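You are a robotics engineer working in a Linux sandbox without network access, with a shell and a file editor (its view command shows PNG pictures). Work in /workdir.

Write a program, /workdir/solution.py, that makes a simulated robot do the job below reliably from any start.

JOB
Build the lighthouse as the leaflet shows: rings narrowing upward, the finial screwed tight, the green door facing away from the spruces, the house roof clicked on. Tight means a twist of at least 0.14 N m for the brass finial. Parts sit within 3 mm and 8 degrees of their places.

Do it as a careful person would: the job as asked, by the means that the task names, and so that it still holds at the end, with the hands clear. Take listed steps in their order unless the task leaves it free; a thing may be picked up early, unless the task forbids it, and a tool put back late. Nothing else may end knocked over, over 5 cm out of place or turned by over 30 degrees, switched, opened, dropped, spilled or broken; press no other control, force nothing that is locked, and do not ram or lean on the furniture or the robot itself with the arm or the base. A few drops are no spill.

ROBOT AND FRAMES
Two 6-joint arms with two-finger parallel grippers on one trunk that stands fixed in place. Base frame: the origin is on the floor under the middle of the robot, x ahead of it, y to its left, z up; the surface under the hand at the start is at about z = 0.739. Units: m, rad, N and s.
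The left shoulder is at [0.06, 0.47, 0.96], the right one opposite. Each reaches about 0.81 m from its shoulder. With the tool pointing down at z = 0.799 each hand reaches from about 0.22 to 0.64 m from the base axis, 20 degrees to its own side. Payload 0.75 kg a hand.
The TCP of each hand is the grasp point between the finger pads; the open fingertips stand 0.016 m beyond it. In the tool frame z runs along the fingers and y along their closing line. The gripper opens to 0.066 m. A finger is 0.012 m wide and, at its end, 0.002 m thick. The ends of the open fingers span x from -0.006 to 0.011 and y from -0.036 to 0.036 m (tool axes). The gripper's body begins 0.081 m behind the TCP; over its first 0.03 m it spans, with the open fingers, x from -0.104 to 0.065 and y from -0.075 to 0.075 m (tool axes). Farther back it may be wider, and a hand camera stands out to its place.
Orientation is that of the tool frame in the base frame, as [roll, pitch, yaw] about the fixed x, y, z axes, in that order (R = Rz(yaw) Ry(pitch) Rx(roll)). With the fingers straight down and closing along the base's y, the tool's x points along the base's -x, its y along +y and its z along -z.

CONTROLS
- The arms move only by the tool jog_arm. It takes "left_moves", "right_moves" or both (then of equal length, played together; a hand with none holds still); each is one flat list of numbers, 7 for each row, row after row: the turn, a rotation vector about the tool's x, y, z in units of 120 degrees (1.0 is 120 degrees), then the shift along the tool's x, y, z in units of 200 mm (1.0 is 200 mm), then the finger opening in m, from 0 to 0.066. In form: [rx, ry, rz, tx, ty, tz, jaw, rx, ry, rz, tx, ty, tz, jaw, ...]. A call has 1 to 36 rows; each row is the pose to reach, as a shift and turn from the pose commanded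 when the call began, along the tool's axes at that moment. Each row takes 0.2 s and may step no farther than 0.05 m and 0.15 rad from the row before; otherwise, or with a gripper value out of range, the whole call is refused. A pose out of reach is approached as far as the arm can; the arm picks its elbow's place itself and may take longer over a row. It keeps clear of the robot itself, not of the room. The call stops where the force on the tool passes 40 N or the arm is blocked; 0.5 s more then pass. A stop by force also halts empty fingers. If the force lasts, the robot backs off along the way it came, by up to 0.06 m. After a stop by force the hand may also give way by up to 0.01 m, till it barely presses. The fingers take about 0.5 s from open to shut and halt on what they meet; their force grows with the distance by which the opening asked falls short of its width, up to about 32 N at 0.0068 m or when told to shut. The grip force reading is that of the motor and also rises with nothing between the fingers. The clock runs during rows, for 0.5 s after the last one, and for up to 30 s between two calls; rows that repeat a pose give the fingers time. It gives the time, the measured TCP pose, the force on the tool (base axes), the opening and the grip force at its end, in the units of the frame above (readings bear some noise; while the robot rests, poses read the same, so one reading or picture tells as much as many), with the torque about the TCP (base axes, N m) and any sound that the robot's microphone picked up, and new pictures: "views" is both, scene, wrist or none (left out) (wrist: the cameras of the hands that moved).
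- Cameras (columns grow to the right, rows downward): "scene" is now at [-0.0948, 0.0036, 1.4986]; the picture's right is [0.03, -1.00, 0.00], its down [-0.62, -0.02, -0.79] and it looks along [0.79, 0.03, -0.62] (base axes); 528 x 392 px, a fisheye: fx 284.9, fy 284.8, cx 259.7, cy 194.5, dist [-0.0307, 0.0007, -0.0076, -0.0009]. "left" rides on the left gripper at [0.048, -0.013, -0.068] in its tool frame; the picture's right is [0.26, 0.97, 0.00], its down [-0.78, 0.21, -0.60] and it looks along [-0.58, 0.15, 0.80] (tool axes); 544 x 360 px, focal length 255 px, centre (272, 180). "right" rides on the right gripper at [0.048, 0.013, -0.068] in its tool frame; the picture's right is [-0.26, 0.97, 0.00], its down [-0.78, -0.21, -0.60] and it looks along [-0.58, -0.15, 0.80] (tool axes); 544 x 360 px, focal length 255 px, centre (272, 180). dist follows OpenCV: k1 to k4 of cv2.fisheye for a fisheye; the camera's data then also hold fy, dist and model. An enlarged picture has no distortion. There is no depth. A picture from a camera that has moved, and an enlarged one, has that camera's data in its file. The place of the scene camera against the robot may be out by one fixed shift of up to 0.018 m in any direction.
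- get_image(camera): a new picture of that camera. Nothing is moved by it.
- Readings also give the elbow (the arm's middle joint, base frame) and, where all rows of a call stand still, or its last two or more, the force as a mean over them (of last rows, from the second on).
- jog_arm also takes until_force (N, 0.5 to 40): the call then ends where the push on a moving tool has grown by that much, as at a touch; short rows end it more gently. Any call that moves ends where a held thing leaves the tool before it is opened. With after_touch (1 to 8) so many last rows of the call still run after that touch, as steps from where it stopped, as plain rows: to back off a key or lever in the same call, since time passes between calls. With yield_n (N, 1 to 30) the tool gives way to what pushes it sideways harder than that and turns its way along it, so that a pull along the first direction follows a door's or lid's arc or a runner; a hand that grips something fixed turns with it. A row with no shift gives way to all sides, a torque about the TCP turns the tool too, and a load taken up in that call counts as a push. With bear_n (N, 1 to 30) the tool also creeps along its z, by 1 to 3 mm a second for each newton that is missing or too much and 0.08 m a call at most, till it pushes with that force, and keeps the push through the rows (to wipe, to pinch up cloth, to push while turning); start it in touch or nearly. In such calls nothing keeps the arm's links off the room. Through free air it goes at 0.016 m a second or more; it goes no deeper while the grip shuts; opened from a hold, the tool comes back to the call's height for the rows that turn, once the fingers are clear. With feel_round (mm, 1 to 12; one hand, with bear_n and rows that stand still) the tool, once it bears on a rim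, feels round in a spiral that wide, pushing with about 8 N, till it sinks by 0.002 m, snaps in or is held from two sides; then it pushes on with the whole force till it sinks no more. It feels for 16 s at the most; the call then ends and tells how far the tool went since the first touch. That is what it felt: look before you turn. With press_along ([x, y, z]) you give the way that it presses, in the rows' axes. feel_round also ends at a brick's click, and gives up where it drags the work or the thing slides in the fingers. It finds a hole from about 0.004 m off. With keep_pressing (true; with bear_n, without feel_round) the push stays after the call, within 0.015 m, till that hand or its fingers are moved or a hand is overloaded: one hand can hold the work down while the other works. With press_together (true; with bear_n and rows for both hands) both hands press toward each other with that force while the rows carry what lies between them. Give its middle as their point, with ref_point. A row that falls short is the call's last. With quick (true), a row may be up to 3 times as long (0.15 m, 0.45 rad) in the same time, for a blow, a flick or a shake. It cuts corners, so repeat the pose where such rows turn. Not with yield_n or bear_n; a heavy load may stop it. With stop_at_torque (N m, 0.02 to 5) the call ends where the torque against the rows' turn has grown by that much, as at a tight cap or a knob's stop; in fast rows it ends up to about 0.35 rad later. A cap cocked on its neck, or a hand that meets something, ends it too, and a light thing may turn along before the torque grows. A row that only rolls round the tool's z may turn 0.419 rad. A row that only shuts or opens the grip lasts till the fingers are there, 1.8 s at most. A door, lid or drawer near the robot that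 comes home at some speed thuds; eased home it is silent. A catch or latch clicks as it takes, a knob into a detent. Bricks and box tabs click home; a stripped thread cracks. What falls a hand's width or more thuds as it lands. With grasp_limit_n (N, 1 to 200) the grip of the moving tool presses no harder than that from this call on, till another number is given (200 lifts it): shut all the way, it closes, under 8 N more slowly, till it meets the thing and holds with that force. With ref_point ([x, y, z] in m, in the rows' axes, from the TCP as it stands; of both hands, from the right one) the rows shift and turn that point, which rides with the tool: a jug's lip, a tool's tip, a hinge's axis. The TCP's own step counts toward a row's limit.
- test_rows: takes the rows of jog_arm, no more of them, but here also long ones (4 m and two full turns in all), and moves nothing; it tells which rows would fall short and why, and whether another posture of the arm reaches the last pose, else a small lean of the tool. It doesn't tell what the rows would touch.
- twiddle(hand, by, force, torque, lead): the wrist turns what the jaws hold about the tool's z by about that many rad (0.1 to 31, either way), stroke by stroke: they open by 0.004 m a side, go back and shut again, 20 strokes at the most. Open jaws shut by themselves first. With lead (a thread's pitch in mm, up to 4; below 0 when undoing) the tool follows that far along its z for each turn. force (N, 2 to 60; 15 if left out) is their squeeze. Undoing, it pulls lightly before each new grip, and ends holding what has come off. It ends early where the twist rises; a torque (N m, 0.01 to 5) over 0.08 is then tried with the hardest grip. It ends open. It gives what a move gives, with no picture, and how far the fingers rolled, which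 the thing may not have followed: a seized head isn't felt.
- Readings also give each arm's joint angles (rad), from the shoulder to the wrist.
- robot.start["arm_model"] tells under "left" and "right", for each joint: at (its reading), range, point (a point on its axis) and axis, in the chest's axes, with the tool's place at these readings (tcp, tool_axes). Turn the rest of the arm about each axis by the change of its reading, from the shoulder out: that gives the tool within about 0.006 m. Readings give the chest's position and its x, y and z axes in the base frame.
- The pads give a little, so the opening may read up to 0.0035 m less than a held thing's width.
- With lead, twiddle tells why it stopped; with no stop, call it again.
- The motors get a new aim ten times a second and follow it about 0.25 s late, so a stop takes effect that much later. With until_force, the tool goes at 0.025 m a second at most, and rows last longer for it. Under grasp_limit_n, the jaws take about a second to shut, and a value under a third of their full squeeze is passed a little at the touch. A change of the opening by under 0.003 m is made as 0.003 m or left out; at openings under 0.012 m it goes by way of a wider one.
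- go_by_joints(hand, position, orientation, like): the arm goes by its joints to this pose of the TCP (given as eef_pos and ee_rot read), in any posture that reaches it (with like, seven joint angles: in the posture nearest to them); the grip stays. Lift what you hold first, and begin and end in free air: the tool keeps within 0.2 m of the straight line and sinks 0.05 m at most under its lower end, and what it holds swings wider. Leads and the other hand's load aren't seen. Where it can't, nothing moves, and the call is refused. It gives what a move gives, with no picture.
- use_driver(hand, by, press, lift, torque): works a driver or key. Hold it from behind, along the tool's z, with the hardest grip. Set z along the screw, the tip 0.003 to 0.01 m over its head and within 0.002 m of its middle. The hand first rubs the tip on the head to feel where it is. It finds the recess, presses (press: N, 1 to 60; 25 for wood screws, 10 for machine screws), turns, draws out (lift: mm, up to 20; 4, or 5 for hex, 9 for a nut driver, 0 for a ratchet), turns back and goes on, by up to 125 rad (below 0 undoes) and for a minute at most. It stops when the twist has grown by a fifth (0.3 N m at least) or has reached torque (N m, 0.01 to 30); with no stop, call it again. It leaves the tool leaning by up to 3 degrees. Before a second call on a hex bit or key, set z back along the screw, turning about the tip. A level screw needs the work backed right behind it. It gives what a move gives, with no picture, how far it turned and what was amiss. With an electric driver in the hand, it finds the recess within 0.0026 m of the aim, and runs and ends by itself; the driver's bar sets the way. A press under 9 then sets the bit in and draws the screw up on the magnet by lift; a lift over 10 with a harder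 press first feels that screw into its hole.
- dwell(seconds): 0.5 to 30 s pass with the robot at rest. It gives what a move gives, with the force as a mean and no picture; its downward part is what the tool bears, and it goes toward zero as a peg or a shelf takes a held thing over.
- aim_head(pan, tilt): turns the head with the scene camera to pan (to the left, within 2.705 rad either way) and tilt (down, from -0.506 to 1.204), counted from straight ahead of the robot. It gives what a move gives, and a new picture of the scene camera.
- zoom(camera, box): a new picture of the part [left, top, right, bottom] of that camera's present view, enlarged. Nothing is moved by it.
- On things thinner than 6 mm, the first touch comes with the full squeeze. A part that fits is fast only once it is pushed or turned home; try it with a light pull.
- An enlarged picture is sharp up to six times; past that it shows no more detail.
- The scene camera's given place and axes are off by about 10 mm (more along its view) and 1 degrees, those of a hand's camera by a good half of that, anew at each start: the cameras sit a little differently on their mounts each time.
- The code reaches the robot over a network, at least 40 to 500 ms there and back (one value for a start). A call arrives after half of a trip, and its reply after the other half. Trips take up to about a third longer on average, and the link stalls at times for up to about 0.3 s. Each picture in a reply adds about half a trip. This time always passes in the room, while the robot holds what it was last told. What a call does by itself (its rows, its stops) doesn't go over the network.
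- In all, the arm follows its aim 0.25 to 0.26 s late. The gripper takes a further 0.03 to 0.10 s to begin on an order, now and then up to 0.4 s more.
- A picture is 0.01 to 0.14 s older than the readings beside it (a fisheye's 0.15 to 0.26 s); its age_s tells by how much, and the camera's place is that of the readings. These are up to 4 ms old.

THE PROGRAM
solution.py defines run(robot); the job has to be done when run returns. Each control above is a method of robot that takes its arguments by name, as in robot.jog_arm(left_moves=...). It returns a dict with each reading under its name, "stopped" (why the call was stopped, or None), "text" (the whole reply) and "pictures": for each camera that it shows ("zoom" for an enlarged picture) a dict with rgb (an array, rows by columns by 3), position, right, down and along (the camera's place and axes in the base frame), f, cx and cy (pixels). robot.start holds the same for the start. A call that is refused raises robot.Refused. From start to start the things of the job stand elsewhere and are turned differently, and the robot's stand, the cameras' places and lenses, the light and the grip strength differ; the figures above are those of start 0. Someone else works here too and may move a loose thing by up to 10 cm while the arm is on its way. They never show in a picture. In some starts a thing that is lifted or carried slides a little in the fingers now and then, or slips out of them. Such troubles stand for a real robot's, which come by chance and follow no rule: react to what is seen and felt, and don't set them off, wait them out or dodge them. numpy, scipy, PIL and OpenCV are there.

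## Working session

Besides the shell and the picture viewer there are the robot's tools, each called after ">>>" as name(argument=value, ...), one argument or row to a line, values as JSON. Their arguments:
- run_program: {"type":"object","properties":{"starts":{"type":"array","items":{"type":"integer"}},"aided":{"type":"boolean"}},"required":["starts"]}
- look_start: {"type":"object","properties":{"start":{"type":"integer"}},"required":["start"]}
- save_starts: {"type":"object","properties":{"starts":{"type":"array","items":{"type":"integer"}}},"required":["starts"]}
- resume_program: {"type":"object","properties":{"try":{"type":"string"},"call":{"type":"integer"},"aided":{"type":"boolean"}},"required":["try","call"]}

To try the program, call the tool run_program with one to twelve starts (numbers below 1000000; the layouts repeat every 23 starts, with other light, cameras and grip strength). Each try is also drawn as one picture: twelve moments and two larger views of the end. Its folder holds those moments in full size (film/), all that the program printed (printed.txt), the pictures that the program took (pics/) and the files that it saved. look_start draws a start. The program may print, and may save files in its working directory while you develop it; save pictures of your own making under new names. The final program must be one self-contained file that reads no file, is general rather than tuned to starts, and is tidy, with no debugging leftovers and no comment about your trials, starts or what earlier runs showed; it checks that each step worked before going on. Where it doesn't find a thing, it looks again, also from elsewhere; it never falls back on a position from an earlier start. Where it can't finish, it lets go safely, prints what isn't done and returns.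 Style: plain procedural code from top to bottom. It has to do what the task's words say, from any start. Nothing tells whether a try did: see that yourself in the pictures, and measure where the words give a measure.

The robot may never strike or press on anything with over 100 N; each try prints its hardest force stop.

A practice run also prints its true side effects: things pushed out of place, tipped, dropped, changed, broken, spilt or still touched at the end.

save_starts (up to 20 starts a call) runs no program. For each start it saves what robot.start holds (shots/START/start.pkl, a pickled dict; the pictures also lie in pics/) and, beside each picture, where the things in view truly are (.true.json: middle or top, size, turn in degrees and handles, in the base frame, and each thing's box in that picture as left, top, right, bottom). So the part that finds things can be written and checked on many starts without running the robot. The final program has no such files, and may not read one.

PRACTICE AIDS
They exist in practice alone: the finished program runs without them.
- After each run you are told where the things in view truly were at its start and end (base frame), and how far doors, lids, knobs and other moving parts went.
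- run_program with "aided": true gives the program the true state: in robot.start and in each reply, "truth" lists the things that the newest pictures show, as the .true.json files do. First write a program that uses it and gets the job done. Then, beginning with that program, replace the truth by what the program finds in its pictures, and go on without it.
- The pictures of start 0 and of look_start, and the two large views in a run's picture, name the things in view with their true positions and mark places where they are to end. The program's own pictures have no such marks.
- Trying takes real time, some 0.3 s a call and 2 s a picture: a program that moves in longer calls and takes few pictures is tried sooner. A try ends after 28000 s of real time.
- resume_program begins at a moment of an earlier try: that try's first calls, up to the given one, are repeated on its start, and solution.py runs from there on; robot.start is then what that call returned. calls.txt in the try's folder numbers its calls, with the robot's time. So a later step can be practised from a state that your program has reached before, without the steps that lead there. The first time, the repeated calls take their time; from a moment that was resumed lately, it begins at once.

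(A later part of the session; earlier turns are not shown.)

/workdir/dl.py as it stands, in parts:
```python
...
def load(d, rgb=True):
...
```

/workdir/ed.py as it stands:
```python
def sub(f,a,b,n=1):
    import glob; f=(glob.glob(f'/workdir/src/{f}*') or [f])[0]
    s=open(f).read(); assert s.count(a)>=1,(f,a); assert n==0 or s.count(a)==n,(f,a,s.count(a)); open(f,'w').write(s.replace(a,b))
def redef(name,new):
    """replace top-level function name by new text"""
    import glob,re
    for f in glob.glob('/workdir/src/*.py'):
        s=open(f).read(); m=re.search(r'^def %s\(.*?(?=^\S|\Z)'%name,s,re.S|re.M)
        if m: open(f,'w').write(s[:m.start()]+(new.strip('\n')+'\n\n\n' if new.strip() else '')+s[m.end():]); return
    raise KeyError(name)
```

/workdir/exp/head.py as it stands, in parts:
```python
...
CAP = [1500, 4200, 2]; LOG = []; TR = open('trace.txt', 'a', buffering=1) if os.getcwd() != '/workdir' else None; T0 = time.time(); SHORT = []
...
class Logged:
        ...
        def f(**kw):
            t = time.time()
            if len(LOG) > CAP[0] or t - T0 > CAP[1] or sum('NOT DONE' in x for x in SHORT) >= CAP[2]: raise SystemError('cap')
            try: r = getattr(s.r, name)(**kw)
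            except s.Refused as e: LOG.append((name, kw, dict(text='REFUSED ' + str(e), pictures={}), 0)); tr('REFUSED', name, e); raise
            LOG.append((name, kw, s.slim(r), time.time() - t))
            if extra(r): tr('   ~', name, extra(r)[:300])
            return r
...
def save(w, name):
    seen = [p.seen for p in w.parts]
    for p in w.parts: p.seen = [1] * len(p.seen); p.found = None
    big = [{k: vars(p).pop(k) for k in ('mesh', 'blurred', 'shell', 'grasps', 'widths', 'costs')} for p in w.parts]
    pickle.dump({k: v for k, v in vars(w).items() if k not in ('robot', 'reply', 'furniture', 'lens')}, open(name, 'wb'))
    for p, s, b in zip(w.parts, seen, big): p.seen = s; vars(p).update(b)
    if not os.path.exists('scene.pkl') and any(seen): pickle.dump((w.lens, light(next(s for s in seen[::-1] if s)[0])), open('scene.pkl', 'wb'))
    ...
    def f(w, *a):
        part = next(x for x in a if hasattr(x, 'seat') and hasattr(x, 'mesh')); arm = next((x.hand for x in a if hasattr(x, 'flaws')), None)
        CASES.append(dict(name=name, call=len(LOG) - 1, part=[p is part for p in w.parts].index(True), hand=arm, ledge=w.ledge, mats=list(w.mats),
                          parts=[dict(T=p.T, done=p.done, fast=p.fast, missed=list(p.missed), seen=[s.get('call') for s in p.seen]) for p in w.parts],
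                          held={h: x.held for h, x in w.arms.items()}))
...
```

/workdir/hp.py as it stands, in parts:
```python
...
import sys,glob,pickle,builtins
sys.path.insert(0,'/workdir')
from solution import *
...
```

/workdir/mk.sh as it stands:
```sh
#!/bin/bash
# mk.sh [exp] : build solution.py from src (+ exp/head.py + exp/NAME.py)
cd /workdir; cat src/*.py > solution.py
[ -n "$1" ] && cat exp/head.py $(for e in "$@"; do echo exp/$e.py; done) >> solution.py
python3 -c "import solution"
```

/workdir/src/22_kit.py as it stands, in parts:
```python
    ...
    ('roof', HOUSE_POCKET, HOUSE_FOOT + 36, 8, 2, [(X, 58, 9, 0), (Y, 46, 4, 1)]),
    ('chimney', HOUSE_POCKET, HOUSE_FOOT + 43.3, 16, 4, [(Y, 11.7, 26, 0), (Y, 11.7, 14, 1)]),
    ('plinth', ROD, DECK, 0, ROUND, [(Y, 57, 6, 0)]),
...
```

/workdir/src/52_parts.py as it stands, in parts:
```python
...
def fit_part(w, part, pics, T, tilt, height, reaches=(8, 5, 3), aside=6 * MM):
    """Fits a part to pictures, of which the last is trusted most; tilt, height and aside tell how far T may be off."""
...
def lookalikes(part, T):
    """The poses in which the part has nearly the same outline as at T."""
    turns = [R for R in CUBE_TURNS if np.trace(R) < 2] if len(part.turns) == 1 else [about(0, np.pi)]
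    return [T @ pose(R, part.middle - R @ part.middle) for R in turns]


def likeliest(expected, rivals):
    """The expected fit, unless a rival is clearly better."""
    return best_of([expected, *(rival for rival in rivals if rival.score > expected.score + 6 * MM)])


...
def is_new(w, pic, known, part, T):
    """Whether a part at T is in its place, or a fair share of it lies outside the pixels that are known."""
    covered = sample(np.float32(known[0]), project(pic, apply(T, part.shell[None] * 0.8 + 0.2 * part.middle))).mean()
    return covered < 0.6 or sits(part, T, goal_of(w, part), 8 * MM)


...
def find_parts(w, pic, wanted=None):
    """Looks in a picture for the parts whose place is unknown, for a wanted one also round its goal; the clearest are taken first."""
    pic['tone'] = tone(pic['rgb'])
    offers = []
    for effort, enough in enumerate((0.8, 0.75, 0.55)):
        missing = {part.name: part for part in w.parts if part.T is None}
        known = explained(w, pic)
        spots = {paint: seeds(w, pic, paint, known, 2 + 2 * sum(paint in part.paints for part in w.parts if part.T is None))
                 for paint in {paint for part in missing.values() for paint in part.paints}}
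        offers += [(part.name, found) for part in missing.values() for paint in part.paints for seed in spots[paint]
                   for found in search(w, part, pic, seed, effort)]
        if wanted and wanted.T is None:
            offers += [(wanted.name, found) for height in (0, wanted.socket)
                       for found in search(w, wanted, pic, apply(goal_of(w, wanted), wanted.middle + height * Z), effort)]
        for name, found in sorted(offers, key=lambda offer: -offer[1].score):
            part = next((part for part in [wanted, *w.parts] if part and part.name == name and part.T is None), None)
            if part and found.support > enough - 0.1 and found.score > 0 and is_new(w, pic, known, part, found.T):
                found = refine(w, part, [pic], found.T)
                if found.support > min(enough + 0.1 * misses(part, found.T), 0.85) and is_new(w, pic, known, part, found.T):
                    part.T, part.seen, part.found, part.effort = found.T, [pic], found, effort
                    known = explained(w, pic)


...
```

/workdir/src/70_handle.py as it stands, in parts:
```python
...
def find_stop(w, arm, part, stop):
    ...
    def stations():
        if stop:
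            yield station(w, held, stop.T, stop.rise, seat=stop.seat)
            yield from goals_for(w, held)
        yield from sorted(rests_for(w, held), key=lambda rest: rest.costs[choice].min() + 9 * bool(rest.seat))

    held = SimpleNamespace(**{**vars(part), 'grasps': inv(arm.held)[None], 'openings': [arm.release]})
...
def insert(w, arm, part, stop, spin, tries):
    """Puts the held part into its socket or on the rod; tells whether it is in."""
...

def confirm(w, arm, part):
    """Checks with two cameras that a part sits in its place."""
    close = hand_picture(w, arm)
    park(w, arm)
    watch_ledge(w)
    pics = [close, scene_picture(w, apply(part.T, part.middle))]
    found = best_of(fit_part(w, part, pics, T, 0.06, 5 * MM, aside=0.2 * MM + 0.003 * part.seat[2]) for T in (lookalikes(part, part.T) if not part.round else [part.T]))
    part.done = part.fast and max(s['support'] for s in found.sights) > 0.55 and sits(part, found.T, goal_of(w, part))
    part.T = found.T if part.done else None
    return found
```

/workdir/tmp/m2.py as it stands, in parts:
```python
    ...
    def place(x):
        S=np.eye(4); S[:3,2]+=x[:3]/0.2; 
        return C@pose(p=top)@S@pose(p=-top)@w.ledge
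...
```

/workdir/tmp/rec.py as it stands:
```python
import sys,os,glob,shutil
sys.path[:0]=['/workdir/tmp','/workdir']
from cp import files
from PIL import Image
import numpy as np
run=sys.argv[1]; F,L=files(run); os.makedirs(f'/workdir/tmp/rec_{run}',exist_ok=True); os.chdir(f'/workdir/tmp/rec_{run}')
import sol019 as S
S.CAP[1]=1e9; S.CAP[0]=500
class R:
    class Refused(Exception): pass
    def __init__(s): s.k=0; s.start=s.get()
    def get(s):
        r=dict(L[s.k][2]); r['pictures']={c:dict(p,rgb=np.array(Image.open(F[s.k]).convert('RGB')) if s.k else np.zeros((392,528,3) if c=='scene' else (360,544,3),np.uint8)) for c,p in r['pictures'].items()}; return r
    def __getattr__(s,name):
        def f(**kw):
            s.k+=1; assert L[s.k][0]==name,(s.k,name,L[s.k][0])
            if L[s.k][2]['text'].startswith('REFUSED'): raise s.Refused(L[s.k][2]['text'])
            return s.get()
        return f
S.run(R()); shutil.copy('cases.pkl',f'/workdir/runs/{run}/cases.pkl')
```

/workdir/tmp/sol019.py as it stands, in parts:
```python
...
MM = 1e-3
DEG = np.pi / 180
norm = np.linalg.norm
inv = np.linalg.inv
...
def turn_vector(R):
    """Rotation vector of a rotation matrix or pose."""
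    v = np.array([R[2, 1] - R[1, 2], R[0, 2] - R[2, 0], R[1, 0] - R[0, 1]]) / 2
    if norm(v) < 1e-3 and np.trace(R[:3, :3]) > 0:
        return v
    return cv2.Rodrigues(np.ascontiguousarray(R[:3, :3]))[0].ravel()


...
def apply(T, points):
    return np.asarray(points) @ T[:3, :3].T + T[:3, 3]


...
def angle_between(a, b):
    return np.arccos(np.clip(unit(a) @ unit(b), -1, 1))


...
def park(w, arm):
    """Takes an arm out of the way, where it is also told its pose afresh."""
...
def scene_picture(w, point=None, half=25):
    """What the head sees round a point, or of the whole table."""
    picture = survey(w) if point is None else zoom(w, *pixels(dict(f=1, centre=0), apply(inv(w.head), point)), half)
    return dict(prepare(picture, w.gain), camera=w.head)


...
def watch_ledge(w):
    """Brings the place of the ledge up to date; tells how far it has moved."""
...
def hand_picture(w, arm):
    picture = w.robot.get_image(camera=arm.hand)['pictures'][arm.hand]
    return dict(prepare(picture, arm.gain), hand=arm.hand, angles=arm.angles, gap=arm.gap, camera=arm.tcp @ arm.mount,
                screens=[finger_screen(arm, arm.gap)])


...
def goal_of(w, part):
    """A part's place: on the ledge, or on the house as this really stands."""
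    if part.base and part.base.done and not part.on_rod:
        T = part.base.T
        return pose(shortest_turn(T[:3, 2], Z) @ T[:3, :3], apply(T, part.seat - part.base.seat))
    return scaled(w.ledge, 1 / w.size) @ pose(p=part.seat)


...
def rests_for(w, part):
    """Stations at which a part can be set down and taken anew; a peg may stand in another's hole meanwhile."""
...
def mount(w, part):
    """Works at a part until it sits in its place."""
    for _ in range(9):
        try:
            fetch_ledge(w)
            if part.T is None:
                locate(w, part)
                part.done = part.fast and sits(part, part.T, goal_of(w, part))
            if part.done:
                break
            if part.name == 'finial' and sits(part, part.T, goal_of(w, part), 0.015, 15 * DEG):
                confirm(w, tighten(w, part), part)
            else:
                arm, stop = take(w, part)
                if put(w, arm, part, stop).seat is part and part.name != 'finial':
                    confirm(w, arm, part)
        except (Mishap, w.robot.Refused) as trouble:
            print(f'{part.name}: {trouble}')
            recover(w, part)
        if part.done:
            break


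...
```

```bash
cd /workdir && cat > tmp/e.py <<'EOF'
import sys; sys.path.insert(0,'/workdir')
from ed import *
redef('sits','''
def sits(part, T, goal, within, askew):
    """Whether a part at T is at goal, within a distance and an angle."""
    off = inv(goal) @ T
    angle = angle_between(off[:3, 2], Z) if part.round else min(norm(turn_vector(off @ spin)) for spin in part.turns)
    return norm(apply(off, part.middle) - part.middle) < within and angle < askew


def is_home(w, part, T):
    """Whether a part that is seen at T is in its place; those in shallow pockets are judged more strictly."""
    return part.fast and sits(part, T, goal_of(w, part), *((3 * MM, 4 * DEG) if len(part.turns) == 1 else (4.5 * MM, 10 * DEG)))
''')
redef('confirm','''
def confirm(w, arm, part):
    """Checks with two cameras that a part sits in its place."""
    close = hand_picture(w, arm)
    park(w, arm)
    watch_ledge(w)
    pics = [close, scene_picture(w, apply(part.T, part.middle))]
    expected, *rivals = (fit_part(w, part, pics, T, 0.06, 5 * MM, aside=0.2 * MM + 0.003 * part.seat[2])
                         for T in [part.T] + lookalikes(part, part.T) * (len(part.turns) == 1))
    found = likeliest(expected, rivals)
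    part.done = max(s['support'] for s in found.sights) > 0.55 and is_home(w, part, found.T)
    part.T = found.T if part.done else None
    return found
''')
sub('89','part.done = part.fast and sits(part, part.T, goal_of(w, part))','part.done = is_home(w, part, part.T)')
sub('52','sits(part, T, goal_of(w, part), 8 * MM)','sits(part, T, goal_of(w, part), 8 * MM, 10 * DEG)')
sub('22',"[(Y, 11.7, 26, 0), (Y, 11.7, 14, 1)]","[(Y, 11.7, 26, 0), (Y, 11.7, 14, 1), (Z, 34, 17, 2)]")
sub('70',"""        yield from sorted(rests_for(w, held), key=lambda rest: rest.costs[choice].min() + 9 * bool(rest.seat))
""","""        for held.faces in (part.faces, [arm.held[2, :3], -(arm.tcp @ arm.held)[2, :3]]):
            yield from sorted(rests_for(w, held), key=lambda rest: rest.costs[choice].min() + 9 * bool(rest.seat))
""")
sub('52',"for effort, enough in enumerate((0.8, 0.75, 0.55)):","for effort, enough in enumerate((0.8, 0.75, 0.7 if 'hand' in pic else 0.55)):")
EOF
python3 tmp/e.py && ./mk.sh full && cat par.sh tmp/d1.py hp.py; ls -la runs/019*/cases.pkl; ps aux | grep python | head
```

```text
#!/bin/bash
# par.sh script args... : run script on each arg, two at a time
export OMP_NUM_THREADS=1 OPENBLAS_NUM_THREADS=1
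s=$1; shift; printf '%s\n' "$@" | xargs -P2 -n1 python3 $s
exec(open('dev.py').read())
cv2.setNumThreads(1)
NAMES={'tower plinth':'plinth','railed gallery':'gallery','amber lens':'lens','lantern window':'window','lantern dome':'dome','keeper house':'house','brick chimney':'chimney','oil shed':'shed','toy spruce':'spruce'}
def world(st):
    M=pickle.load(open(f'tmp/mos{st}.pkl','rb'))
    w=SimpleNamespace(table=M['W'][2,3],parts=[]); m=dict(M['m']); c=M['cam']; m.update(right=c[:3,0],down=c[:3,1],along=c[:3,2],position=c[:3,3])
    pic=find_furniture(w,m); w.size=w.ledge[2,2]; w.parts=new_kit(w.size); w.truth=M['truth']
    return w,pic
def report(w,st):
    out=[]
    for p in w.parts:
        if p.T is None: out.append(f'{p.name} MISSING'); continue
        P=apply(p.T,p.shell); c=apply(p.T,(p.shell.min(0)+p.shell.max(0))/2); tilt=np.arccos(np.clip(p.T[2,2],-1,1))/DEG
        ts=[t for t in w.truth if NAMES.get(t['name'],t['name'])==p.name]; e=''
        bad=p.found.support<.72
        if ts:
            t=min(ts,key=lambda t:norm(c-t['centre'])); d=(c-t['centre'])/MM
            if p.name!='spruce' or norm(d)<30: e=f"{np.round(d)} true tilt {t['tilt']}"; bad|=norm(d)>5 or abs(tilt-t['tilt'])>4
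        if bad: out.append(f'{p.name} e{p.effort} s{p.found.support:.2f} tilt {tilt:.0f} {e}')
    print(st,' | '.join(out))
if __name__=='__main__':
    for st in map(int,sys.argv[1:]):
        w,pic=world(st); t=time.time(); find_parts(w,pic); print(round(time.time()-t),'s',end=' '); report(w,st)
        ims=[draw(p.found.sights,170,text=f'{p.name[:12]} {p.found.support:.2f}') if p.T is not None else np.zeros((170,170,3),np.uint8) for p in w.parts]
        sheet(ims,10,f'tmp/det{st}.png')
        pickle.dump([p.T for p in w.parts],open(f'tmp/det{st}.pkl','wb'))
# hand picture of a call in a run: hp(run, call) -> w, arm, pic
import sys,glob,pickle,builtins
sys.path.insert(0,'/workdir')
from solution import *
import solution as S
from cp import files
from PIL import Image
P=builtins.print
S.tr=lambda *a:None
_c={}
def hp(run,call,wcall=None):
    d=glob.glob(f'/workdir/runs/*{run}')[-1]
    if run not in _c: _c[run]=files(run)
    F,L=_c[run]
    ws=sorted(int(f.split('/w')[-1][:-4]) for f in glob.glob(d+'/w[0-9]*.pkl'))
    w=restore(None,d,wcall if wcall is not None else max([k for k in ws if k<=call] or ws[:1]))
    k=call
    while 'left_eef_pos' not in L[k][2]: k-=1
    note(w,L[k][2]); (cam,p),=L[call][2]['pictures'].items(); p=dict(p,rgb=np.array(Image.open(F[call]).convert('RGB')))
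    w.truth=L[call][2].get('truth')
    if cam=='zoom': return w,None,dict(prepare(p,w.gain),camera=w.head)
    arm=w.arms[cam]; w.robot=SimpleNamespace(get_image=lambda camera:dict(pictures={camera:p}))
    return w,arm,hand_picture(w,arm)
def crop(pic,uv,size=420,pad=14,marks=()):
    c=(uv.min(0)+uv.max(0))/2; half=(uv.max(0)-uv.min(0)).max()/2+pad; k=size/2/half; A=np.array([[k,0,size/2-k*c[0]],[0,k,size/2-k*c[1]]])
    im=cv2.warpAffine(pic['rgb'],A,(size,size),flags=cv2.INTER_CUBIC).clip(0,255).astype(np.uint8)
    for p in marks:
        q=A@[*p,1]; cv2.circle(im,(int(q[0]*16),int(q[1]*16)),12,(255,0,255),-1,cv2.LINE_AA,4)
    return im
def sheet(ims,cols,name='/workdir/tmp/a.png'):
    ims=list(ims)+[ims[0]*0]*(-len(ims)%cols); Image.fromarray(np.vstack([np.hstack(ims[i:i+cols]) for i in range(0,len(ims),cols)])).save(name)
-rw-r--r-- 1 agent agent 130151 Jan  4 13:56 runs/019_start0/cases.pkl
-rw-r--r-- 1 agent agent 158147 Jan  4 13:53 runs/019_start5/cases.pkl
-rw-r--r-- 1 agent agent 177204 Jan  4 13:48 runs/019_start7/cases.pkl
agent     7303  0.0  0.0   3528  2408 ?        S    14:00   0:00 xargs -P2 -n1 python3 tmp/rec.py
agent     7424  0.0  0.0   4320  2692 ?        S    14:02   0:00 grep python
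```

```bash
cd /workdir && cat src/50_survey.py
```

```text
# ---------------------------------------------------------------- the view from the head


def mosaic(tiles, f=1600, size=(2500, 900)):
    """One picture, evenly exposed, out of enlarged pictures that share an axis."""
    rgb, cover = np.zeros(size[::-1] + (3,), np.float32), np.zeros(size[::-1], bool)
    cx, cy = size[0] / 2, size[1] / 2
    for tile in tiles:
        k = f / tile['f']
        A = np.array([[k, 0, cx - 0.5 - k * (tile['cx'] - 0.5)], [0, k, cy - 0.5 - k * (tile['cy'] - 0.5)]])
        part = cv2.warpAffine(tile['rgb'], A, size, flags=cv2.INTER_CUBIC, borderMode=cv2.BORDER_REPLICATE)
        new = cv2.warpAffine(np.full(tile['rgb'].shape[:2], 255, np.uint8), A, size) == 255
        both = new & cover
        gain = np.median((rgb[both] + 1) / (part[both] + 1.0)) if both.any() else 1.0
        rgb[new & ~cover] = part[new & ~cover] * gain
        cover |= new
    return {**tiles[0], 'rgb': rgb, 'f': f, 'cx': cx, 'cy': cy}


def project(pic, points):
    return pixels(pic, apply(inv(pic['camera']), points))


def on_level(pic, uv, z):
    """Where the rays through pixels meet the level z."""
    rays = np.insert((uv - pic['centre']) / pic['f'], 2, 1, -1) @ pic['camera'][:3, :3].T
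    return pic['camera'][:3, 3] + rays * (z - pic['camera'][2, 3]) / rays[..., 2:]


def on_ray(T, camera, z):
    """T moved along its line of sight to the level z."""
    ray = (T - camera)[:3, 3]
    return shifted(T, ray * (z - T[2, 3]) / ray[2])


def top_view(pic, z, cell=3 * MM):
    """The picture laid out on the level z, with x down its rows, and the point of each pixel."""
    points = np.stack(np.meshgrid(np.arange(0.2, 0.85, cell), np.arange(-0.65, 0.65, cell), z, indexing='ij'), -1)[:, :, 0]
    return sample(cv2.blur(pic['rgb'], (3, 3)), project(pic, points)), points


def paint_map(pic, mesh, T, canvas=None):
    """The paint that a mesh at T shows at each pixel; 255 where it shows none."""
    canvas = np.full(pic['rgb'].shape[:2], 255, np.uint8) if canvas is None else canvas
    V = apply(T, mesh['V'])
    front = np.flatnonzero(((mesh['N'] @ T[:3, :3].T) * V[mesh['F'][:, 0]]).sum(1) < 0)
    corners = np.int32(np.clip(pixels(pic, V), -1e4, 1e4) * 16)[mesh['F']]
    for face in front:
        cv2.fillConvexPoly(canvas, corners[face], int(mesh['paint'][face]), cv2.LINE_8, 4)
    return canvas


def stone_gain(pic, T):
    """The gains that give the ledge, seen at T, its usual colour."""
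    return STONE_COLOUR / np.median(pic['rgb'][paint_map(pic, LEDGE, T) == STONE], axis=0)


def find_flat(shown, points, mesh, weights):
    """Rough pose of a flat thing in a top view, from the weight that each of its paints has in shown."""
    above = dict(rgb=np.zeros((129, 129, 3)), f=100 / (3 * MM), centre=np.array([64, 64]))
    shown = np.pad(np.float32(shown), 64)
    best = (-np.inf,)
    for yaw in np.arange(0, 360, 3) * DEG:
        T = scaled(pose(about(2, yaw)), USUAL_SIZE)
        paints = paint_map(above, mesh, pose(np.array([Y, X, -Z]), 100 * Z) @ T)
        around = cv2.dilate(np.uint8(paints != 255), np.ones((7, 7)))
        pattern = np.select([paints == paint for paint in weights], list(weights.values()), -1.0 * around)
        _, score, _, (column, row) = cv2.minMaxLoc(cv2.matchTemplate(shown, np.float32(pattern), cv2.TM_CCORR))
        if score > best[0]:
            best = score, shifted(T, points[row, column])
    return best[1]


def find_ledge(pic, table):
    view, points = top_view(pic, table + DECK * MM)
    pale = np.log(view.min(2) + 8)
    pale = np.clip((pale - np.median(pale)) / 0.25 - 1, -1, 1)
    return find_flat(pale, points - Z * DECK * MM, LEDGE, {STONE: 1, SHADE: -4})


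def find_mats(pic, ledge):
    """Rough poses of the green mats to the left and to the right of the ledge."""
    view, points = top_view(pic, ledge[2, 3] + MAT_THICKNESS * MM)
    green = 2 * likeness(tone(view), MAT) - 1
    return [scaled(find_flat(green * (side * (points[..., 1] - ledge[1, 3]) > 0), points - Z * MAT_THICKNESS * MM, PAD, {MAT: 1}),
                   ledge[2, 2] / USUAL_SIZE) for side in (1, -1)]


def find_leaflet(pic, ledge):
    """The ends of the line on which the leaflet stands: the near edge of the large white patch behind the ledge."""
    red, blue, light = tone(pic['rgb'])
    white = (light > 0.1) & (np.abs(red) < 0.09) & (np.abs(blue + 0.03) < 0.09)
    white &= cv2.erode(paint_map(pic, LEDGE, inv(pic['camera']) @ ledge), np.ones((15, 15))) == 255
    _, labels, stats, _ = cv2.connectedComponentsWithStats(cv2.morphologyEx(np.uint8(white), cv2.MORPH_CLOSE, np.ones((3, 61))))
    card = labels == 1 + stats[1:, cv2.CC_STAT_AREA].argmax()
    columns = np.flatnonzero(card.any(0))
    foot = on_level(pic, np.stack([columns, len(card) - card[::-1, columns].argmax(0)], 1), ledge[2, 3])
    slope, offset = siegelslopes(foot[::4, 0], foot[::4, 1])
    y = foot[np.abs(foot[:, 0] - offset - slope * foot[:, 1]) < 0.08, 1]
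    return np.array([[offset + slope * end, end, ledge[2, 3]] for end in (y.min(), y.max())])


def find_tabletop(pic, leaflet):
    """The pixels of a top view that lie over the table and not behind the leaflet."""
    a, b = leaflet
    view, points = top_view(pic, a[2] + 0.025)
    red, blue, light = tone(view)
    alike = np.uint8(np.hypot(red - np.median(red), blue - np.median(blue)) + (light < -1.5) < 0.15)
    top = cv2.fillConvexPoly(0 * alike, cv2.convexHull(cv2.findNonZero(cv2.erode(alike, np.ones((7, 7))))), 1) > 0
    return top & ((np.cross(points - a, b - a)[..., 2] < 0.02 * norm(b - a)) | (points[..., 1] < a[1]) | (points[..., 1] > b[1]))


def zoom(w, u, v, half=43):
    """An enlarged picture of the scene camera round the direction (u, v, 1), which its fisheye bends."""
    lens = w.lens
    off_axis = max(np.hypot(u, v), 1e-9)
    angle = np.arctan(off_axis)
    bent = angle * np.polyval([*lens['dist'][::-1], 1], angle ** 2) / off_axis * lens['f']
    half = half / (1 + u * u) * lens['f'] / 285
    centre = np.clip([lens['cx'] + bent * u, lens['cy'] + bent * v], half, np.array(lens['rgb'].shape[1::-1]) - half)
    return w.robot.zoom(camera='scene', box=[int(edge) for edge in (*centre - half, *centre + half)])['pictures']['zoom']


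def survey(w):
    """A detailed picture of the whole table."""
    far, near = (0, -0.25, 0.25, -0.5, 0.5), (-0.125, 0.125, -0.375, 0.375, -0.625, 0.625)
    return mosaic([zoom(w, u, -0.125) for u in far] + [zoom(w, u, 0.1) for u in near])


def scene_picture(w, point=None, half=25):
    """What the head sees round a point, or of the whole table."""
    picture = survey(w) if point is None else zoom(w, *pixels(dict(f=1, centre=0), apply(inv(w.head), point)), half)
    return dict(prepare(picture, w.gain), camera=w.head)


def fit_flat(pic, mesh, T, growth=1e-5, others=()):
    """The support that a thing on the table finds near T, and its pose there."""
    sight = dict(pic=pic, mesh=mesh, others=others, place=lambda x: inv(pic['camera']) @ scaled(level_nudge(T, x), 1 + x[3]))
    x = fit([sight], [0.01, 0.01, 0.05, growth], (16, 10, 6, 4))[0]
    return SimpleNamespace(score=sight['support'], T=pic['camera'] @ sight['place'](x))


def best_of(fits):
    return max(fits, key=lambda found: found.score)


def fit_mat(pic, T):
    return best_of(fit_flat(pic, PAD, T @ pose(about(2, yaw)), 0.004) for yaw in (0, np.pi / 2))


def rides(w, part):
    """Whether a part is on the ledge."""
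    return part.T is not None and outside(LEDGE_RIM, apply(inv(w.ledge) @ part.T, [part.middle]))[0] < 0


def place_ledge(w, T):
    """Notes that the ledge, with the parts on it, is now at T; tells how far it has moved."""
    moved = norm(apply(T - w.ledge, LEDGE['V']), axis=1).max()
    for part in w.parts:
        if rides(w, part):
            part.T, part.seen = T @ inv(w.ledge) @ part.T, part.seen if moved < 2 * MM else []
    w.ledge = T
    w.furniture = furniture(w)
    return moved


def watch_ledge(w):
    """Brings the place of the ledge up to date; tells how far it has moved."""
    def tried(T):
        return fit_flat(pic, LEDGE, T, others=[(part.mesh, inv(w.head) @ T @ inv(w.ledge) @ part.T) for part in riders])

    riders = [part for part in w.parts if rides(w, part)]
    pic = scene_picture(w, w.ledge[:3, 3], 55)
    found = tried(w.ledge)
    if found.score < 0.55:
        pic = scene_picture(w)
        guesses = sorted((slide(pic, LEDGE, inv(w.head) @ w.ledge @ pose(about(2, yaw)), 0.15, cells=45)
                          for yaw in np.arange(0, 360, 3) * DEG), key=lambda guess: -guess[0])
        found = best_of([found, *(tried(on_ray(w.head @ T, w.head, w.ledge[2, 3])) for _, T in guesses[:8])])
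    return place_ledge(w, found.T)


def find_furniture(w, picture):
    """Finds ledge, mats and leaflet as well as the scene camera alone can; returns its picture in true colours."""
    pic = prepare(picture)
    w.head = pic['camera'] = pic['given']
    rough = find_ledge(pic, w.table)
    w.gain = stone_gain(pic, inv(w.head) @ rough)
    pic = dict(prepare(picture, w.gain), camera=w.head)
    w.ledge = fit_flat(pic, LEDGE, rough, 0.04).T
    w.mats = [fit_mat(pic, T).T for T in find_mats(pic, w.ledge)]
    w.leaflet = find_leaflet(pic, w.ledge)
    w.tabletop = find_tabletop(pic, w.leaflet)
    w.furniture = furniture(w)
    return pic
```

```bash
cd /workdir && time ./par.sh tmp/d1.py {0..11} 2>&1 | tail -20
```

```text
23 s 1 
26 s 0 
36 s 2 
34 s 3 
20 s 4 spruce e1 s0.76 tilt 54 [ 5.  0. -3.] true tilt 53
26 s 5 large white ring e0 s0.97 tilt 0 [ 5.  2. -1.] true tilt 0
28 s 6 
21 s 7 
25 s 8 
44 s 9 house e2 s0.71 tilt 90 [0. 1. 1.] true tilt 90
21 s 10 
17 s 11 
real	3m10.719s
user	4m2.605s
sys	0m6.779s
```

```bash
cd /workdir && cat > exp/nofin.py <<'EOF'
CAP[:] = [2000, 4200, 3]
_mount0 = mount
def mount(w, part):
    if part.name != 'finial': _mount0(w, part)
    else: save(w, f'w{len(LOG) - 1}.pkl')
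EOF
./mk.sh nofin; ls runs/019_start3/cases.pkl; ps aux | grep rec.py | head -2; (timeout 550 python3 tmp/reg.py confirm 019 all | tail -40)
```

```text
agent     7299  0.0  0.1   5260  4132 ?        S    14:00   0:00 /bin/bash ./par.sh tmp/rec.py 019_start3
agent     7303  0.0  0.0   3528  2408 ?        S    14:00   0:00 xargs -P2 -n1 python3 tmp/rec.py
_start0 718 lens 0.85/0.91 d[-1.4  0.3  2.1]  [-1.  1.  3.  1. -0.]
_start0 771 window 0.70/0.67 d[-0.1 -1.5 -0.9]  [ 2. -1. -1.  2. -0.]
_start5 427 chimney 0.12/0.04 d[-0.3  0.2 -3.9] UNCONF [-119.   15.   68.  -85.    0.]
_start5 755 small red ring 0.96/0.93 d[ 0.8 -0.  -1.7]  [ 1. -1. -0.  0.  0.]
_start7 584 medium red ring 0.93/0.93 d[ 0.6  0.6 -1.8]  [ 1. -0. -1.  1.  0.]
_start7 801 window 0.71/0.83 d[-0.   0.5 -1. ]  [ 1. -0. -1.  7.  0.]ls: cannot access 'runs/019_start3/cases.pkl': No such file or directory
```

```bash
cd /workdir && sleep 100; ps aux | grep rec.py | head -3; cat tmp/rec.out | tail -3; ls runs/019_start3/cases.pkl
```

```text
agent     7299  0.0  0.1   5260  4132 ?        S    14:00   0:00 /bin/bash ./par.sh tmp/rec.py 019_start3
agent     7303  0.0  0.0   3528  2408 ?        S    14:00   0:00 xargs -P2 -n1 python3 tmp/rec.py
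```

>>> run_program(
  starts=[2,4,6,9],
  aided=true,
)

```text
start 2: the program ran to its end; ended at 2120 s after 1017 calls; force stops 0; side effects: none; picture: runs/020_start2/film.png
truly, at the start (base frame, m): granite ledge middle [0.486, 0.019, 0.855], turned -69.0 degrees; tower plinth middle [0.452, 0.216, 0.768], turned -95.0 degrees; large red ring middle [0.546, 0.29, 0.772], turned -95.0 degrees; large white ring middle [0.468, 0.38, 0.772], turned -95.0 degrees; medium red ring middle [0.597, 0.22, 0.772], turned 169.0 degrees; medium white ring middle [0.46, 0.298, 0.772], turned -95.0 degrees; small red ring middle [0.649, 0.374, 0.772], turned -110.0 degrees; small white ring middle [0.538, 0.208, 0.772], turned -95.0 degrees; railed gallery middle [0.382, 0.33, 0.754], turned -23.0 degrees; amber lens middle [0.295, -0.302, 0.756], turned 52.0 degrees; lantern window middle [0.401, -0.337, 0.776], turned -104.0 degrees; lantern dome middle [0.667, 0.279, 0.772], turned -81.0 degrees; keeper house middle [0.469, -0.234, 0.78], turned 59.0 degrees; brick chimney middle [0.316, -0.353, 0.75], turned 79.0 degrees; oil shed middle [0.46, -0.474, 0.759], turned 153.0 degrees; toy spruce middle [0.609, -0.181, 0.781], turned 8.0 degrees
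truly, at the end (base frame, m): granite ledge middle [0.408, 0.025, 0.855], turned -26.0 degrees; tower plinth middle [0.352, 0.087, 0.772], turned 114.0 degrees; large red ring middle [0.353, 0.086, 0.788], turned -136.0 degrees; large white ring middle [0.353, 0.086, 0.808], turned -121.0 degrees; medium red ring middle [0.353, 0.086, 0.828], turned 6.0 degrees; medium white ring middle [0.352, 0.086, 0.849], turned 2.0 degrees; small red ring middle [0.352, 0.086, 0.869], turned -151.0 degrees; small white ring middle [0.352, 0.087, 0.89], turned -128.0 degrees; railed gallery middle [0.353, 0.086, 0.91], turned -61.0 degrees; amber lens middle [0.352, 0.086, 0.921], turned 167.0 degrees; lantern window middle [0.351, 0.086, 0.923], turned 167.0 degrees; lantern dome middle [0.352, 0.086, 0.946], turned -110.0 degrees; keeper house middle [0.407, -0.003, 0.779], turned -26.0 degrees; brick chimney middle [0.408, -0.003, 0.821], turned 154.0 degrees; oil shed middle [0.469, -0.046, 0.779], turned -26.0 degrees; toy spruce middle [0.443, 0.073, 0.79], turned 23.0 degrees
1018 calls 2566s; 103 ledge moved 6.0; 138 shed: it is not where it was; 554 chimney: it does not go in

start 4: the program ran to its end; ended at 1805 s after 974 calls; force stops 0; side effects: none; picture: runs/020_start4/film.png
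truly, at the start (base frame, m): granite ledge middle [0.528, 0.065, 0.852], turned -36.0 degrees; tower plinth middle [0.442, 0.299, 0.769], turned 13.0 degrees; large red ring middle [0.533, 0.373, 0.773], turned -85.0 degrees; large white ring middle [0.403, 0.506, 0.765], turned 115.0 degrees; medium red ring middle [0.614, 0.28, 0.773], turned -87.0 degrees; medium white ring middle [0.394, 0.373, 0.757], turned 149.0 degrees; small red ring middle [0.686, 0.488, 0.766], turned 89.0 degrees; small white ring middle [0.532, 0.269, 0.773], turned -113.0 degrees; railed gallery middle [0.52, 0.464, 0.773], turned 107.0 degrees; amber lens middle [0.442, -0.169, 0.775], turned -29.0 degrees; lantern window middle [0.398, -0.254, 0.76], turned 83.0 degrees; lantern dome middle [0.647, 0.375, 0.773], turned 20.0 degrees; keeper house middle [0.488, -0.243, 0.78], turned -46.0 degrees; brick chimney middle [0.37, -0.188, 0.763], turned -6.0 degrees; oil shed middle [0.613, -0.309, 0.781], turned 62.0 degrees; toy spruce middle [0.691, -0.13, 0.769], turned 94.0 degrees
truly, at the end (base frame, m): granite ledge middle [0.395, -0.001, 0.852], turned 30.0 degrees; tower plinth middle [0.317, -0.013, 0.773], turned -169.0 degrees; large red ring middle [0.317, -0.012, 0.788], turned -116.0 degrees; large white ring middle [0.317, -0.013, 0.807], turned -135.0 degrees; medium red ring middle [0.317, -0.013, 0.827], turned -155.0 degrees; medium white ring middle [0.317, -0.013, 0.846], turned 58.0 degrees; small red ring middle [0.317, -0.013, 0.866], turned -57.0 degrees; small white ring middle [0.317, -0.013, 0.885], turned -136.0 degrees; railed gallery middle [0.317, -0.013, 0.904], turned 40.0 degrees; amber lens middle [0.316, -0.013, 0.914], turned -3.0 degrees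; lantern window middle [0.315, -0.013, 0.916], turned 149.0 degrees; lantern dome middle [0.317, -0.013, 0.938], turned -24.0 degrees; keeper house middle [0.416, -0.017, 0.779], turned 30.0 degrees; brick chimney middle [0.416, -0.016, 0.819], turned -60.0 degrees; oil shed middle [0.482, 0.008, 0.78], turned -149.0 degrees; toy spruce middle [0.464, 0.064, 0.791], turned 161.0 degrees
975 calls 2337s; 100 ledge moved 24.1; 216 spruce: it is not where it was; 267 house: it is not where it was; 377 unconfirmed shed

start 6: the program ran to its end; ended at 2433 s after 1087 calls; force stops 0; side effects: none; picture: runs/020_start6/film.png
truly, at the start (base frame, m): granite ledge middle [0.503, -0.015, 0.86], turned 93.0 degrees; tower plinth middle [0.444, 0.196, 0.772], turned -89.0 degrees; large red ring middle [0.529, 0.281, 0.777], turned -89.0 degrees; large white ring middle [0.388, 0.424, 0.759], turned 5.0 degrees; medium red ring middle [0.638, 0.147, 0.77], turned -105.0 degrees; medium white ring middle [0.39, 0.278, 0.771], turned 116.0 degrees; small red ring middle [0.68, 0.361, 0.768], turned 98.0 degrees; small white ring middle [0.531, 0.198, 0.777], turned -89.0 degrees; railed gallery middle [0.527, 0.363, 0.776], turned -89.0 degrees; amber lens middle [0.381, -0.287, 0.76], turned -15.0 degrees; lantern window middle [0.387, -0.357, 0.762], turned 173.0 degrees; lantern dome middle [0.648, 0.292, 0.776], turned -151.0 degrees; keeper house middle [0.482, -0.287, 0.784], turned 42.0 degrees; brick chimney middle [0.453, -0.354, 0.783], turned -143.0 degrees; oil shed middle [0.621, -0.399, 0.784], turned 103.0 degrees; toy spruce middle [0.507, -0.173, 0.769], turned 155.0 degrees
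truly, at the end (base frame, m): granite ledge middle [0.428, -0.013, 0.86], turned 52.0 degrees; tower plinth middle [0.356, -0.056, 0.776], turned 127.0 degrees; large red ring middle [0.356, -0.056, 0.792], turned 127.0 degrees; large white ring middle [0.356, -0.057, 0.813], turned 10.0 degrees; medium red ring middle [0.356, -0.056, 0.833], turned -48.0 degrees; medium white ring middle [0.356, -0.056, 0.854], turned -57.0 degrees; small red ring middle [0.356, -0.056, 0.874], turned -15.0 degrees; small white ring middle [0.357, -0.057, 0.895], turned -93.0 degrees; railed gallery middle [0.356, -0.056, 0.915], turned -101.0 degrees; amber lens middle [0.356, -0.056, 0.926], turned 16.0 degrees; lantern window middle [0.356, -0.057, 0.928], turned 129.0 degrees; lantern dome middle [0.356, -0.057, 0.951], turned 174.0 degrees; keeper house middle [0.456, -0.021, 0.783], turned 52.0 degrees; brick chimney middle [0.456, -0.021, 0.825], turned -37.0 degrees; oil shed middle [0.292, 0.071, 0.767], turned -61.0 degrees; toy spruce middle [0.469, 0.078, 0.795], turned -149.0 degrees
1088 calls 2768s; 92 shed: stopped in row 36 (right hand): the held thing left the tool; th; 113 ledge moved 164.5; 142 unconfirmed shed; 210 unconfirmed shed; 278 unconfirmed shed; 353 unconfirmed shed; 385 NOT DONE shed

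start 9: the program ran to its end; ended at 1516 s after 794 calls; force stops 0; side effects: none; picture: runs/020_start9/film.png
truly, at the start (base frame, m): granite ledge middle [0.526, -0.009, 0.849], turned -84.0 degrees; tower plinth middle [0.417, 0.185, 0.761], turned -28.0 degrees; large red ring middle [0.533, 0.289, 0.766], turned -5.0 degrees; large white ring middle [0.429, 0.427, 0.748], turned -108.0 degrees; medium red ring middle [0.623, 0.189, 0.766], turned 125.0 degrees; medium white ring middle [0.413, 0.262, 0.766], turned -78.0 degrees; small red ring middle [0.599, 0.394, 0.766], turned -91.0 degrees; small white ring middle [0.547, 0.219, 0.766], turned -11.0 degrees; railed gallery middle [0.516, 0.369, 0.765], turned -84.0 degrees; amber lens middle [0.396, -0.35, 0.75], turned 8.0 degrees; lantern window middle [0.417, -0.277, 0.752], turned -74.0 degrees; lantern dome middle [0.611, 0.296, 0.765], turned -84.0 degrees; keeper house middle [0.58, -0.148, 0.757], turned -176.0 degrees; brick chimney middle [0.481, -0.32, 0.772], turned -178.0 degrees; oil shed middle [0.517, -0.472, 0.753], turned 100.0 degrees; toy spruce middle [0.726, -0.208, 0.755], turned -26.0 degrees
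truly, at the end (base frame, m): granite ledge middle [0.435, 0.007, 0.849], turned -31.0 degrees; tower plinth middle [0.385, 0.073, 0.765], turned -166.0 degrees; large red ring middle [0.385, 0.073, 0.781], turned -35.0 degrees; large white ring middle [0.385, 0.072, 0.802], turned 28.0 degrees; medium red ring middle [0.385, 0.072, 0.822], turned 52.0 degrees; medium white ring middle [0.384, 0.072, 0.843], turned 29.0 degrees; small red ring middle [0.385, 0.072, 0.863], turned -170.0 degrees; small white ring middle [0.384, 0.073, 0.884], turned -37.0 degrees; railed gallery middle [0.384, 0.072, 0.904], turned -120.0 degrees; amber lens middle [0.384, 0.072, 0.915], turned 117.0 degrees; lantern window middle [0.385, 0.071, 0.917], turned 88.0 degrees; lantern dome middle [0.385, 0.073, 0.94], turned -111.0 degrees; keeper house middle [0.431, -0.021, 0.772], turned -31.0 degrees; brick chimney middle [0.431, -0.02, 0.814], turned -31.0 degrees; oil shed middle [0.489, -0.069, 0.773], turned 149.0 degrees; toy spruce middle [0.53, -0.024, 0.784], turned -158.0 degrees
795 calls 1633s; 101 ledge moved 3.2; 404 plinth: it is not where it was
```

View /workdir/runs/020_start9/film.png

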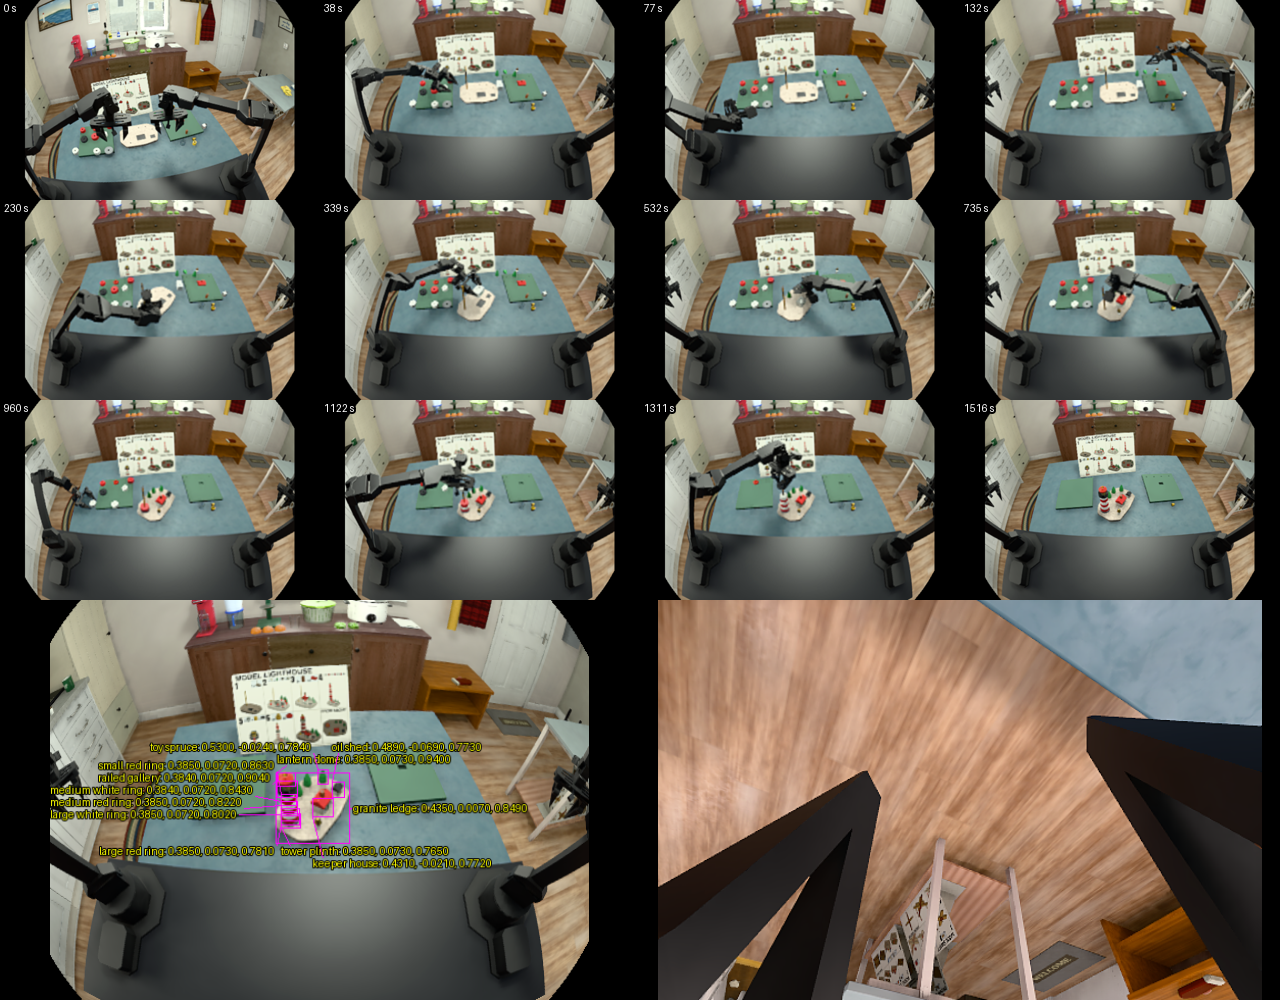

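```bash
cd /workdir; for s in 4 9 6; do echo == $s; grep -n "shed" runs/020_start$s/trace.txt | cut -c1-150 | head -30; done; cat ims.py
```

```text
== 4
13:84 found shed [ 611.1 -315.4  762.5] tilt 0 0.93
33:84 plan shed 1.5  g0.1r-38>-37G0
190:322 ===== shed 595s
191:322 plan shed 4.0  g0.1r-23>-23R g0.1l-15>-15G0
194:324 plan shed 4.0  g0.1r-23>-23R g0.1l-15>-15G0
206:343 plan shed 1.2  g0.1l-15>-15G0
209:348 plan shed 1.2  g0.1l-15>-15G0
212:350 plan shed 1.2  g0.1l-15>-15G0
231:377 PRINT unconfirmed shed
232:389 found shed [482.6   3.3 762.3] tilt 0 0.81
== 9
20:85 found shed [ 513.2 -453.8  751.2] tilt 89 0.74
40:85 plan shed 4.9  g1.0r44>-45R g0.1r-8>-8G0
94:171 ===== shed 408s
95:171 plan shed 2.6  g1.0r-51>37G0
98:173 plan shed 2.5  g1.0r-52>37G0
== 6
28:84 found shed [ 621.9 -398.7  764.9] tilt 0 0.85
48:84 plan shed 3.6  g0.0r-8>-8R g0.1l-23>-23G0
50:84 ===== shed 201s
54:92 PRINT shed: stopped in row 36 (right hand): the held thing left the tool; the commanded pose is now the measured one
59:113 plan shed 2.1  g1.0r-30>-30G0
62:115 plan shed 2.1  g1.0r-30>-30G0
81:142 PRINT unconfirmed shed
82:154 found shed [508.4  31.5 766. ] tilt 0 0.83
85:154 plan shed 3.9  g0.1l-23>-23R g0.1l-23>-22G0
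88:156 plan shed 3.9  g0.1l-23>-23R g0.1l-23>-22G0
99:174 plan shed 1.0  g0.1l-23>-22G0
102:177 plan shed 1.0  g0.1l-22>-22G0
105:180 plan shed 1.0  g0.1l-23>-22G0
126:210 PRINT unconfirmed shed
127:222 found shed [509.4  31.7 764.6] tilt 0 0.86
129:222 plan shed 4.0  g0.1l-23>-23R g0.1l-23>-22G0
132:224 plan shed 3.9  g0.1l-23>-23R g0.1l-23>-22G0
143:242 plan shed 1.0  g0.1l-23>-22G0
146:245 plan shed 1.0  g0.1l-22>-22G0
149:248 plan shed 1.0  g0.1l-22>-22G0
170:278 PRINT unconfirmed shed
171:290 found shed [508.8  30.4 764.9] tilt 0 0.87
173:290 plan shed 4.0  g0.1l-23>-23R g0.1l-23>-22G0
176:292 plan shed 3.9  g0.1l-23>-23R g0.1l-23>-22G0
188:311 plan shed 1.0  g0.1l-23>-22G0
191:314 plan shed 1.0  g0.1l-22>-22G0
194:317 plan shed 1.0  g0.1l-22>-22G0
219:353 PRINT unconfirmed shed
220:365 found shed [509.6  31.5 764.6] tilt 0 0.84
222:365 plan shed 4.0  g0.1l-23>-23R g0.1l-23>-22G0
import sys,pickle,cv2,numpy as np,glob
# ims.py RUN from to [filter] : overlays of fits between calls
I=pickle.load(open(glob.glob(f'/workdir/runs/*{sys.argv[1]}/ims.pkl')[-1],'rb')); a,b=int(sys.argv[2]),int(sys.argv[3])
ims=[cv2.imdecode(j,1)[...,::-1] for n,t,j in I if a<=n<=b and (len(sys.argv)<5 or any(f in t for f in sys.argv[4:]))][:48]; cols=min(8,len(ims))
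ims+=[ims[0]*0]*(-len(ims)%cols); cv2.imwrite('/workdir/tmp/a.png',np.vstack([np.hstack(ims[i:i+cols]) for i in range(0,len(ims),cols)]))
```

```bash
cd /workdir && cat > mims.py <<'EOF'
import sys,pickle,cv2,numpy as np,glob
# mims.py cols RUN:from:to[:filter,..] ... : overlays from several runs
ims=[]
for spec in sys.argv[2:]:
    run,a,b,*f=spec.split(':'); I=pickle.load(open(glob.glob(f'/workdir/runs/*{run}/ims.pkl')[-1],'rb'))
    ims+=[cv2.imdecode(j,1)[...,::-1] for n,t,j in I if int(a)<=n<=int(b) and (not f or any(x in t for x in f[0].split(',')))]
ims=ims[:48]; cols=min(int(sys.argv[1]),len(ims))
ims+=[ims[0]*0]*(-len(ims)%cols); cv2.imwrite('/workdir/tmp/a.png',np.vstack([np.hstack(ims[i:i+cols]) for i in range(0,len(ims),cols)]))
EOF
python3 mims.py 7 020_start4:84:84:shed 020_start4:322:389:insp,hand,conf,shed 020_start9:85:85:shed 020_start9:171:205:insp,hand,conf,shed 020_start6:84:222:insp,conf,shed; sed -n 190,235p runs/020_start4/trace.txt | cut -c1-150 | grep -v " on "
```

```text
322 ===== shed 595s
322 plan shed 4.0  g0.1r-23>-23R g0.1l-15>-15G0
324 inspect [-1.3  0.3  0.1] [ 0.  -0.   0.4] 0.92 tilt 0
324 sits True [-1.3  0.3  0.1] [ 0.  -0.   0.4]
324 plan shed 4.0  g0.1r-23>-23R g0.1l-15>-15G0
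330 grip 0.0 () gap 27.0 off [ 0.1  0.5 -0.2] F [-2.3 -0.8  1. ]
334 inhand [-2.6 -0.9  4.1] [-0.8  9.4  0.2] 0.76
335 enter q [1.21, 0.8, 1.27, -0.21, 0.53, 0.32] give 1.48
337   appr [-0.1  1.1  6.5] aim [0. 0.] rot [ 0.5 -0.1  0.2] F [-1.3 -3.8  2.1]
340 let go [0.1 2.  4.4] rot [ 0.7  0.1 -0.3] F [-1.  -3.7  3.7] M [-0.1, 0.11, 0.0] roll -0.023 gap 27.0 grip 33.0
342 grip 0.05665545530981092 () gap 56.9 off [ 0.6  0.6 -0.1] F [0.1 0.2 0.3]
343 plan shed 1.2  g0.1l-15>-15G0
348 inspect [-2.   1.3 -0. ] [ -0.   -0.  179.7] 0.94 tilt 0
348 sits False [-2.   1.3 -0. ] [ -0.   -0.  179.7]
348 plan shed 1.2  g0.1l-15>-15G0
350 inspect [ 0.1  1.  -0.6] [ -0.   -0.  179.9] 0.91 tilt 0
350 sits False [ 0.1  1.  -0.6] [ -0.   -0.  179.9]
350 plan shed 1.2  g0.1l-15>-15G0
356 grip 0.0 () gap 26.6 off [0.3 0.3 0.1] F [-2.6  3.3  2.3]
360 inhand [-1.8  0.1 -0.4] [-0.   0.   0.4] 0.79
360 seat [ 1.5  1.5 -0.9] [-0.5  0.2 -0.2] [(128, 0.74)]
362 inhand [ 0.  -0.   0.4] [ 0.4  0.6 -0.1] 0.80
362 seat [ 0.9  0.7 -0.9] [-0.2 -0.   0.1] [(119, 0.76)]
362 enter q [-0.82, 1.01, 0.78, -0.07, 1.1, 0.25] give 1.42
365   appr [-0.9  0.4  2.4] aim [0. 0.] rot [0.2 0.  0. ] F [-3.4  4.1  0.5]
369 inhand [-0.1  0.   0.1] [ 0.  -0.3 -0.2] 0.86
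369 sits True [-0.8 -0.2 -0.1] [-0.2 -0.2  0.3]
369 let go [-0.9 -0.1  4.2] rot [ 0.1 -0.1  0. ] F [-4.3  3.7  9.1] M [0.19, 0.27, -0.04] roll -0.002 gap 26.6 grip 33.0
371 grip 0.05265545530981092 () gap 52.6 off [-0.2 -0.7  0. ] F [-0.5  0.5  0.5]
377 sits False [0.1 0.4 0.3] [   0.9   -2.5 -179.5]
377 confirm False [0.91, 0.82]
377 PRINT unconfirmed shed
389 found shed [482.6   3.3 762.3] tilt 0 0.81
389 sits True [0.3 0.9 0.2] [-0.  -0.   1.1]
389 ===== bell post 704s
389 plan bell post 1.3  g0.1r-30>-30G0
```

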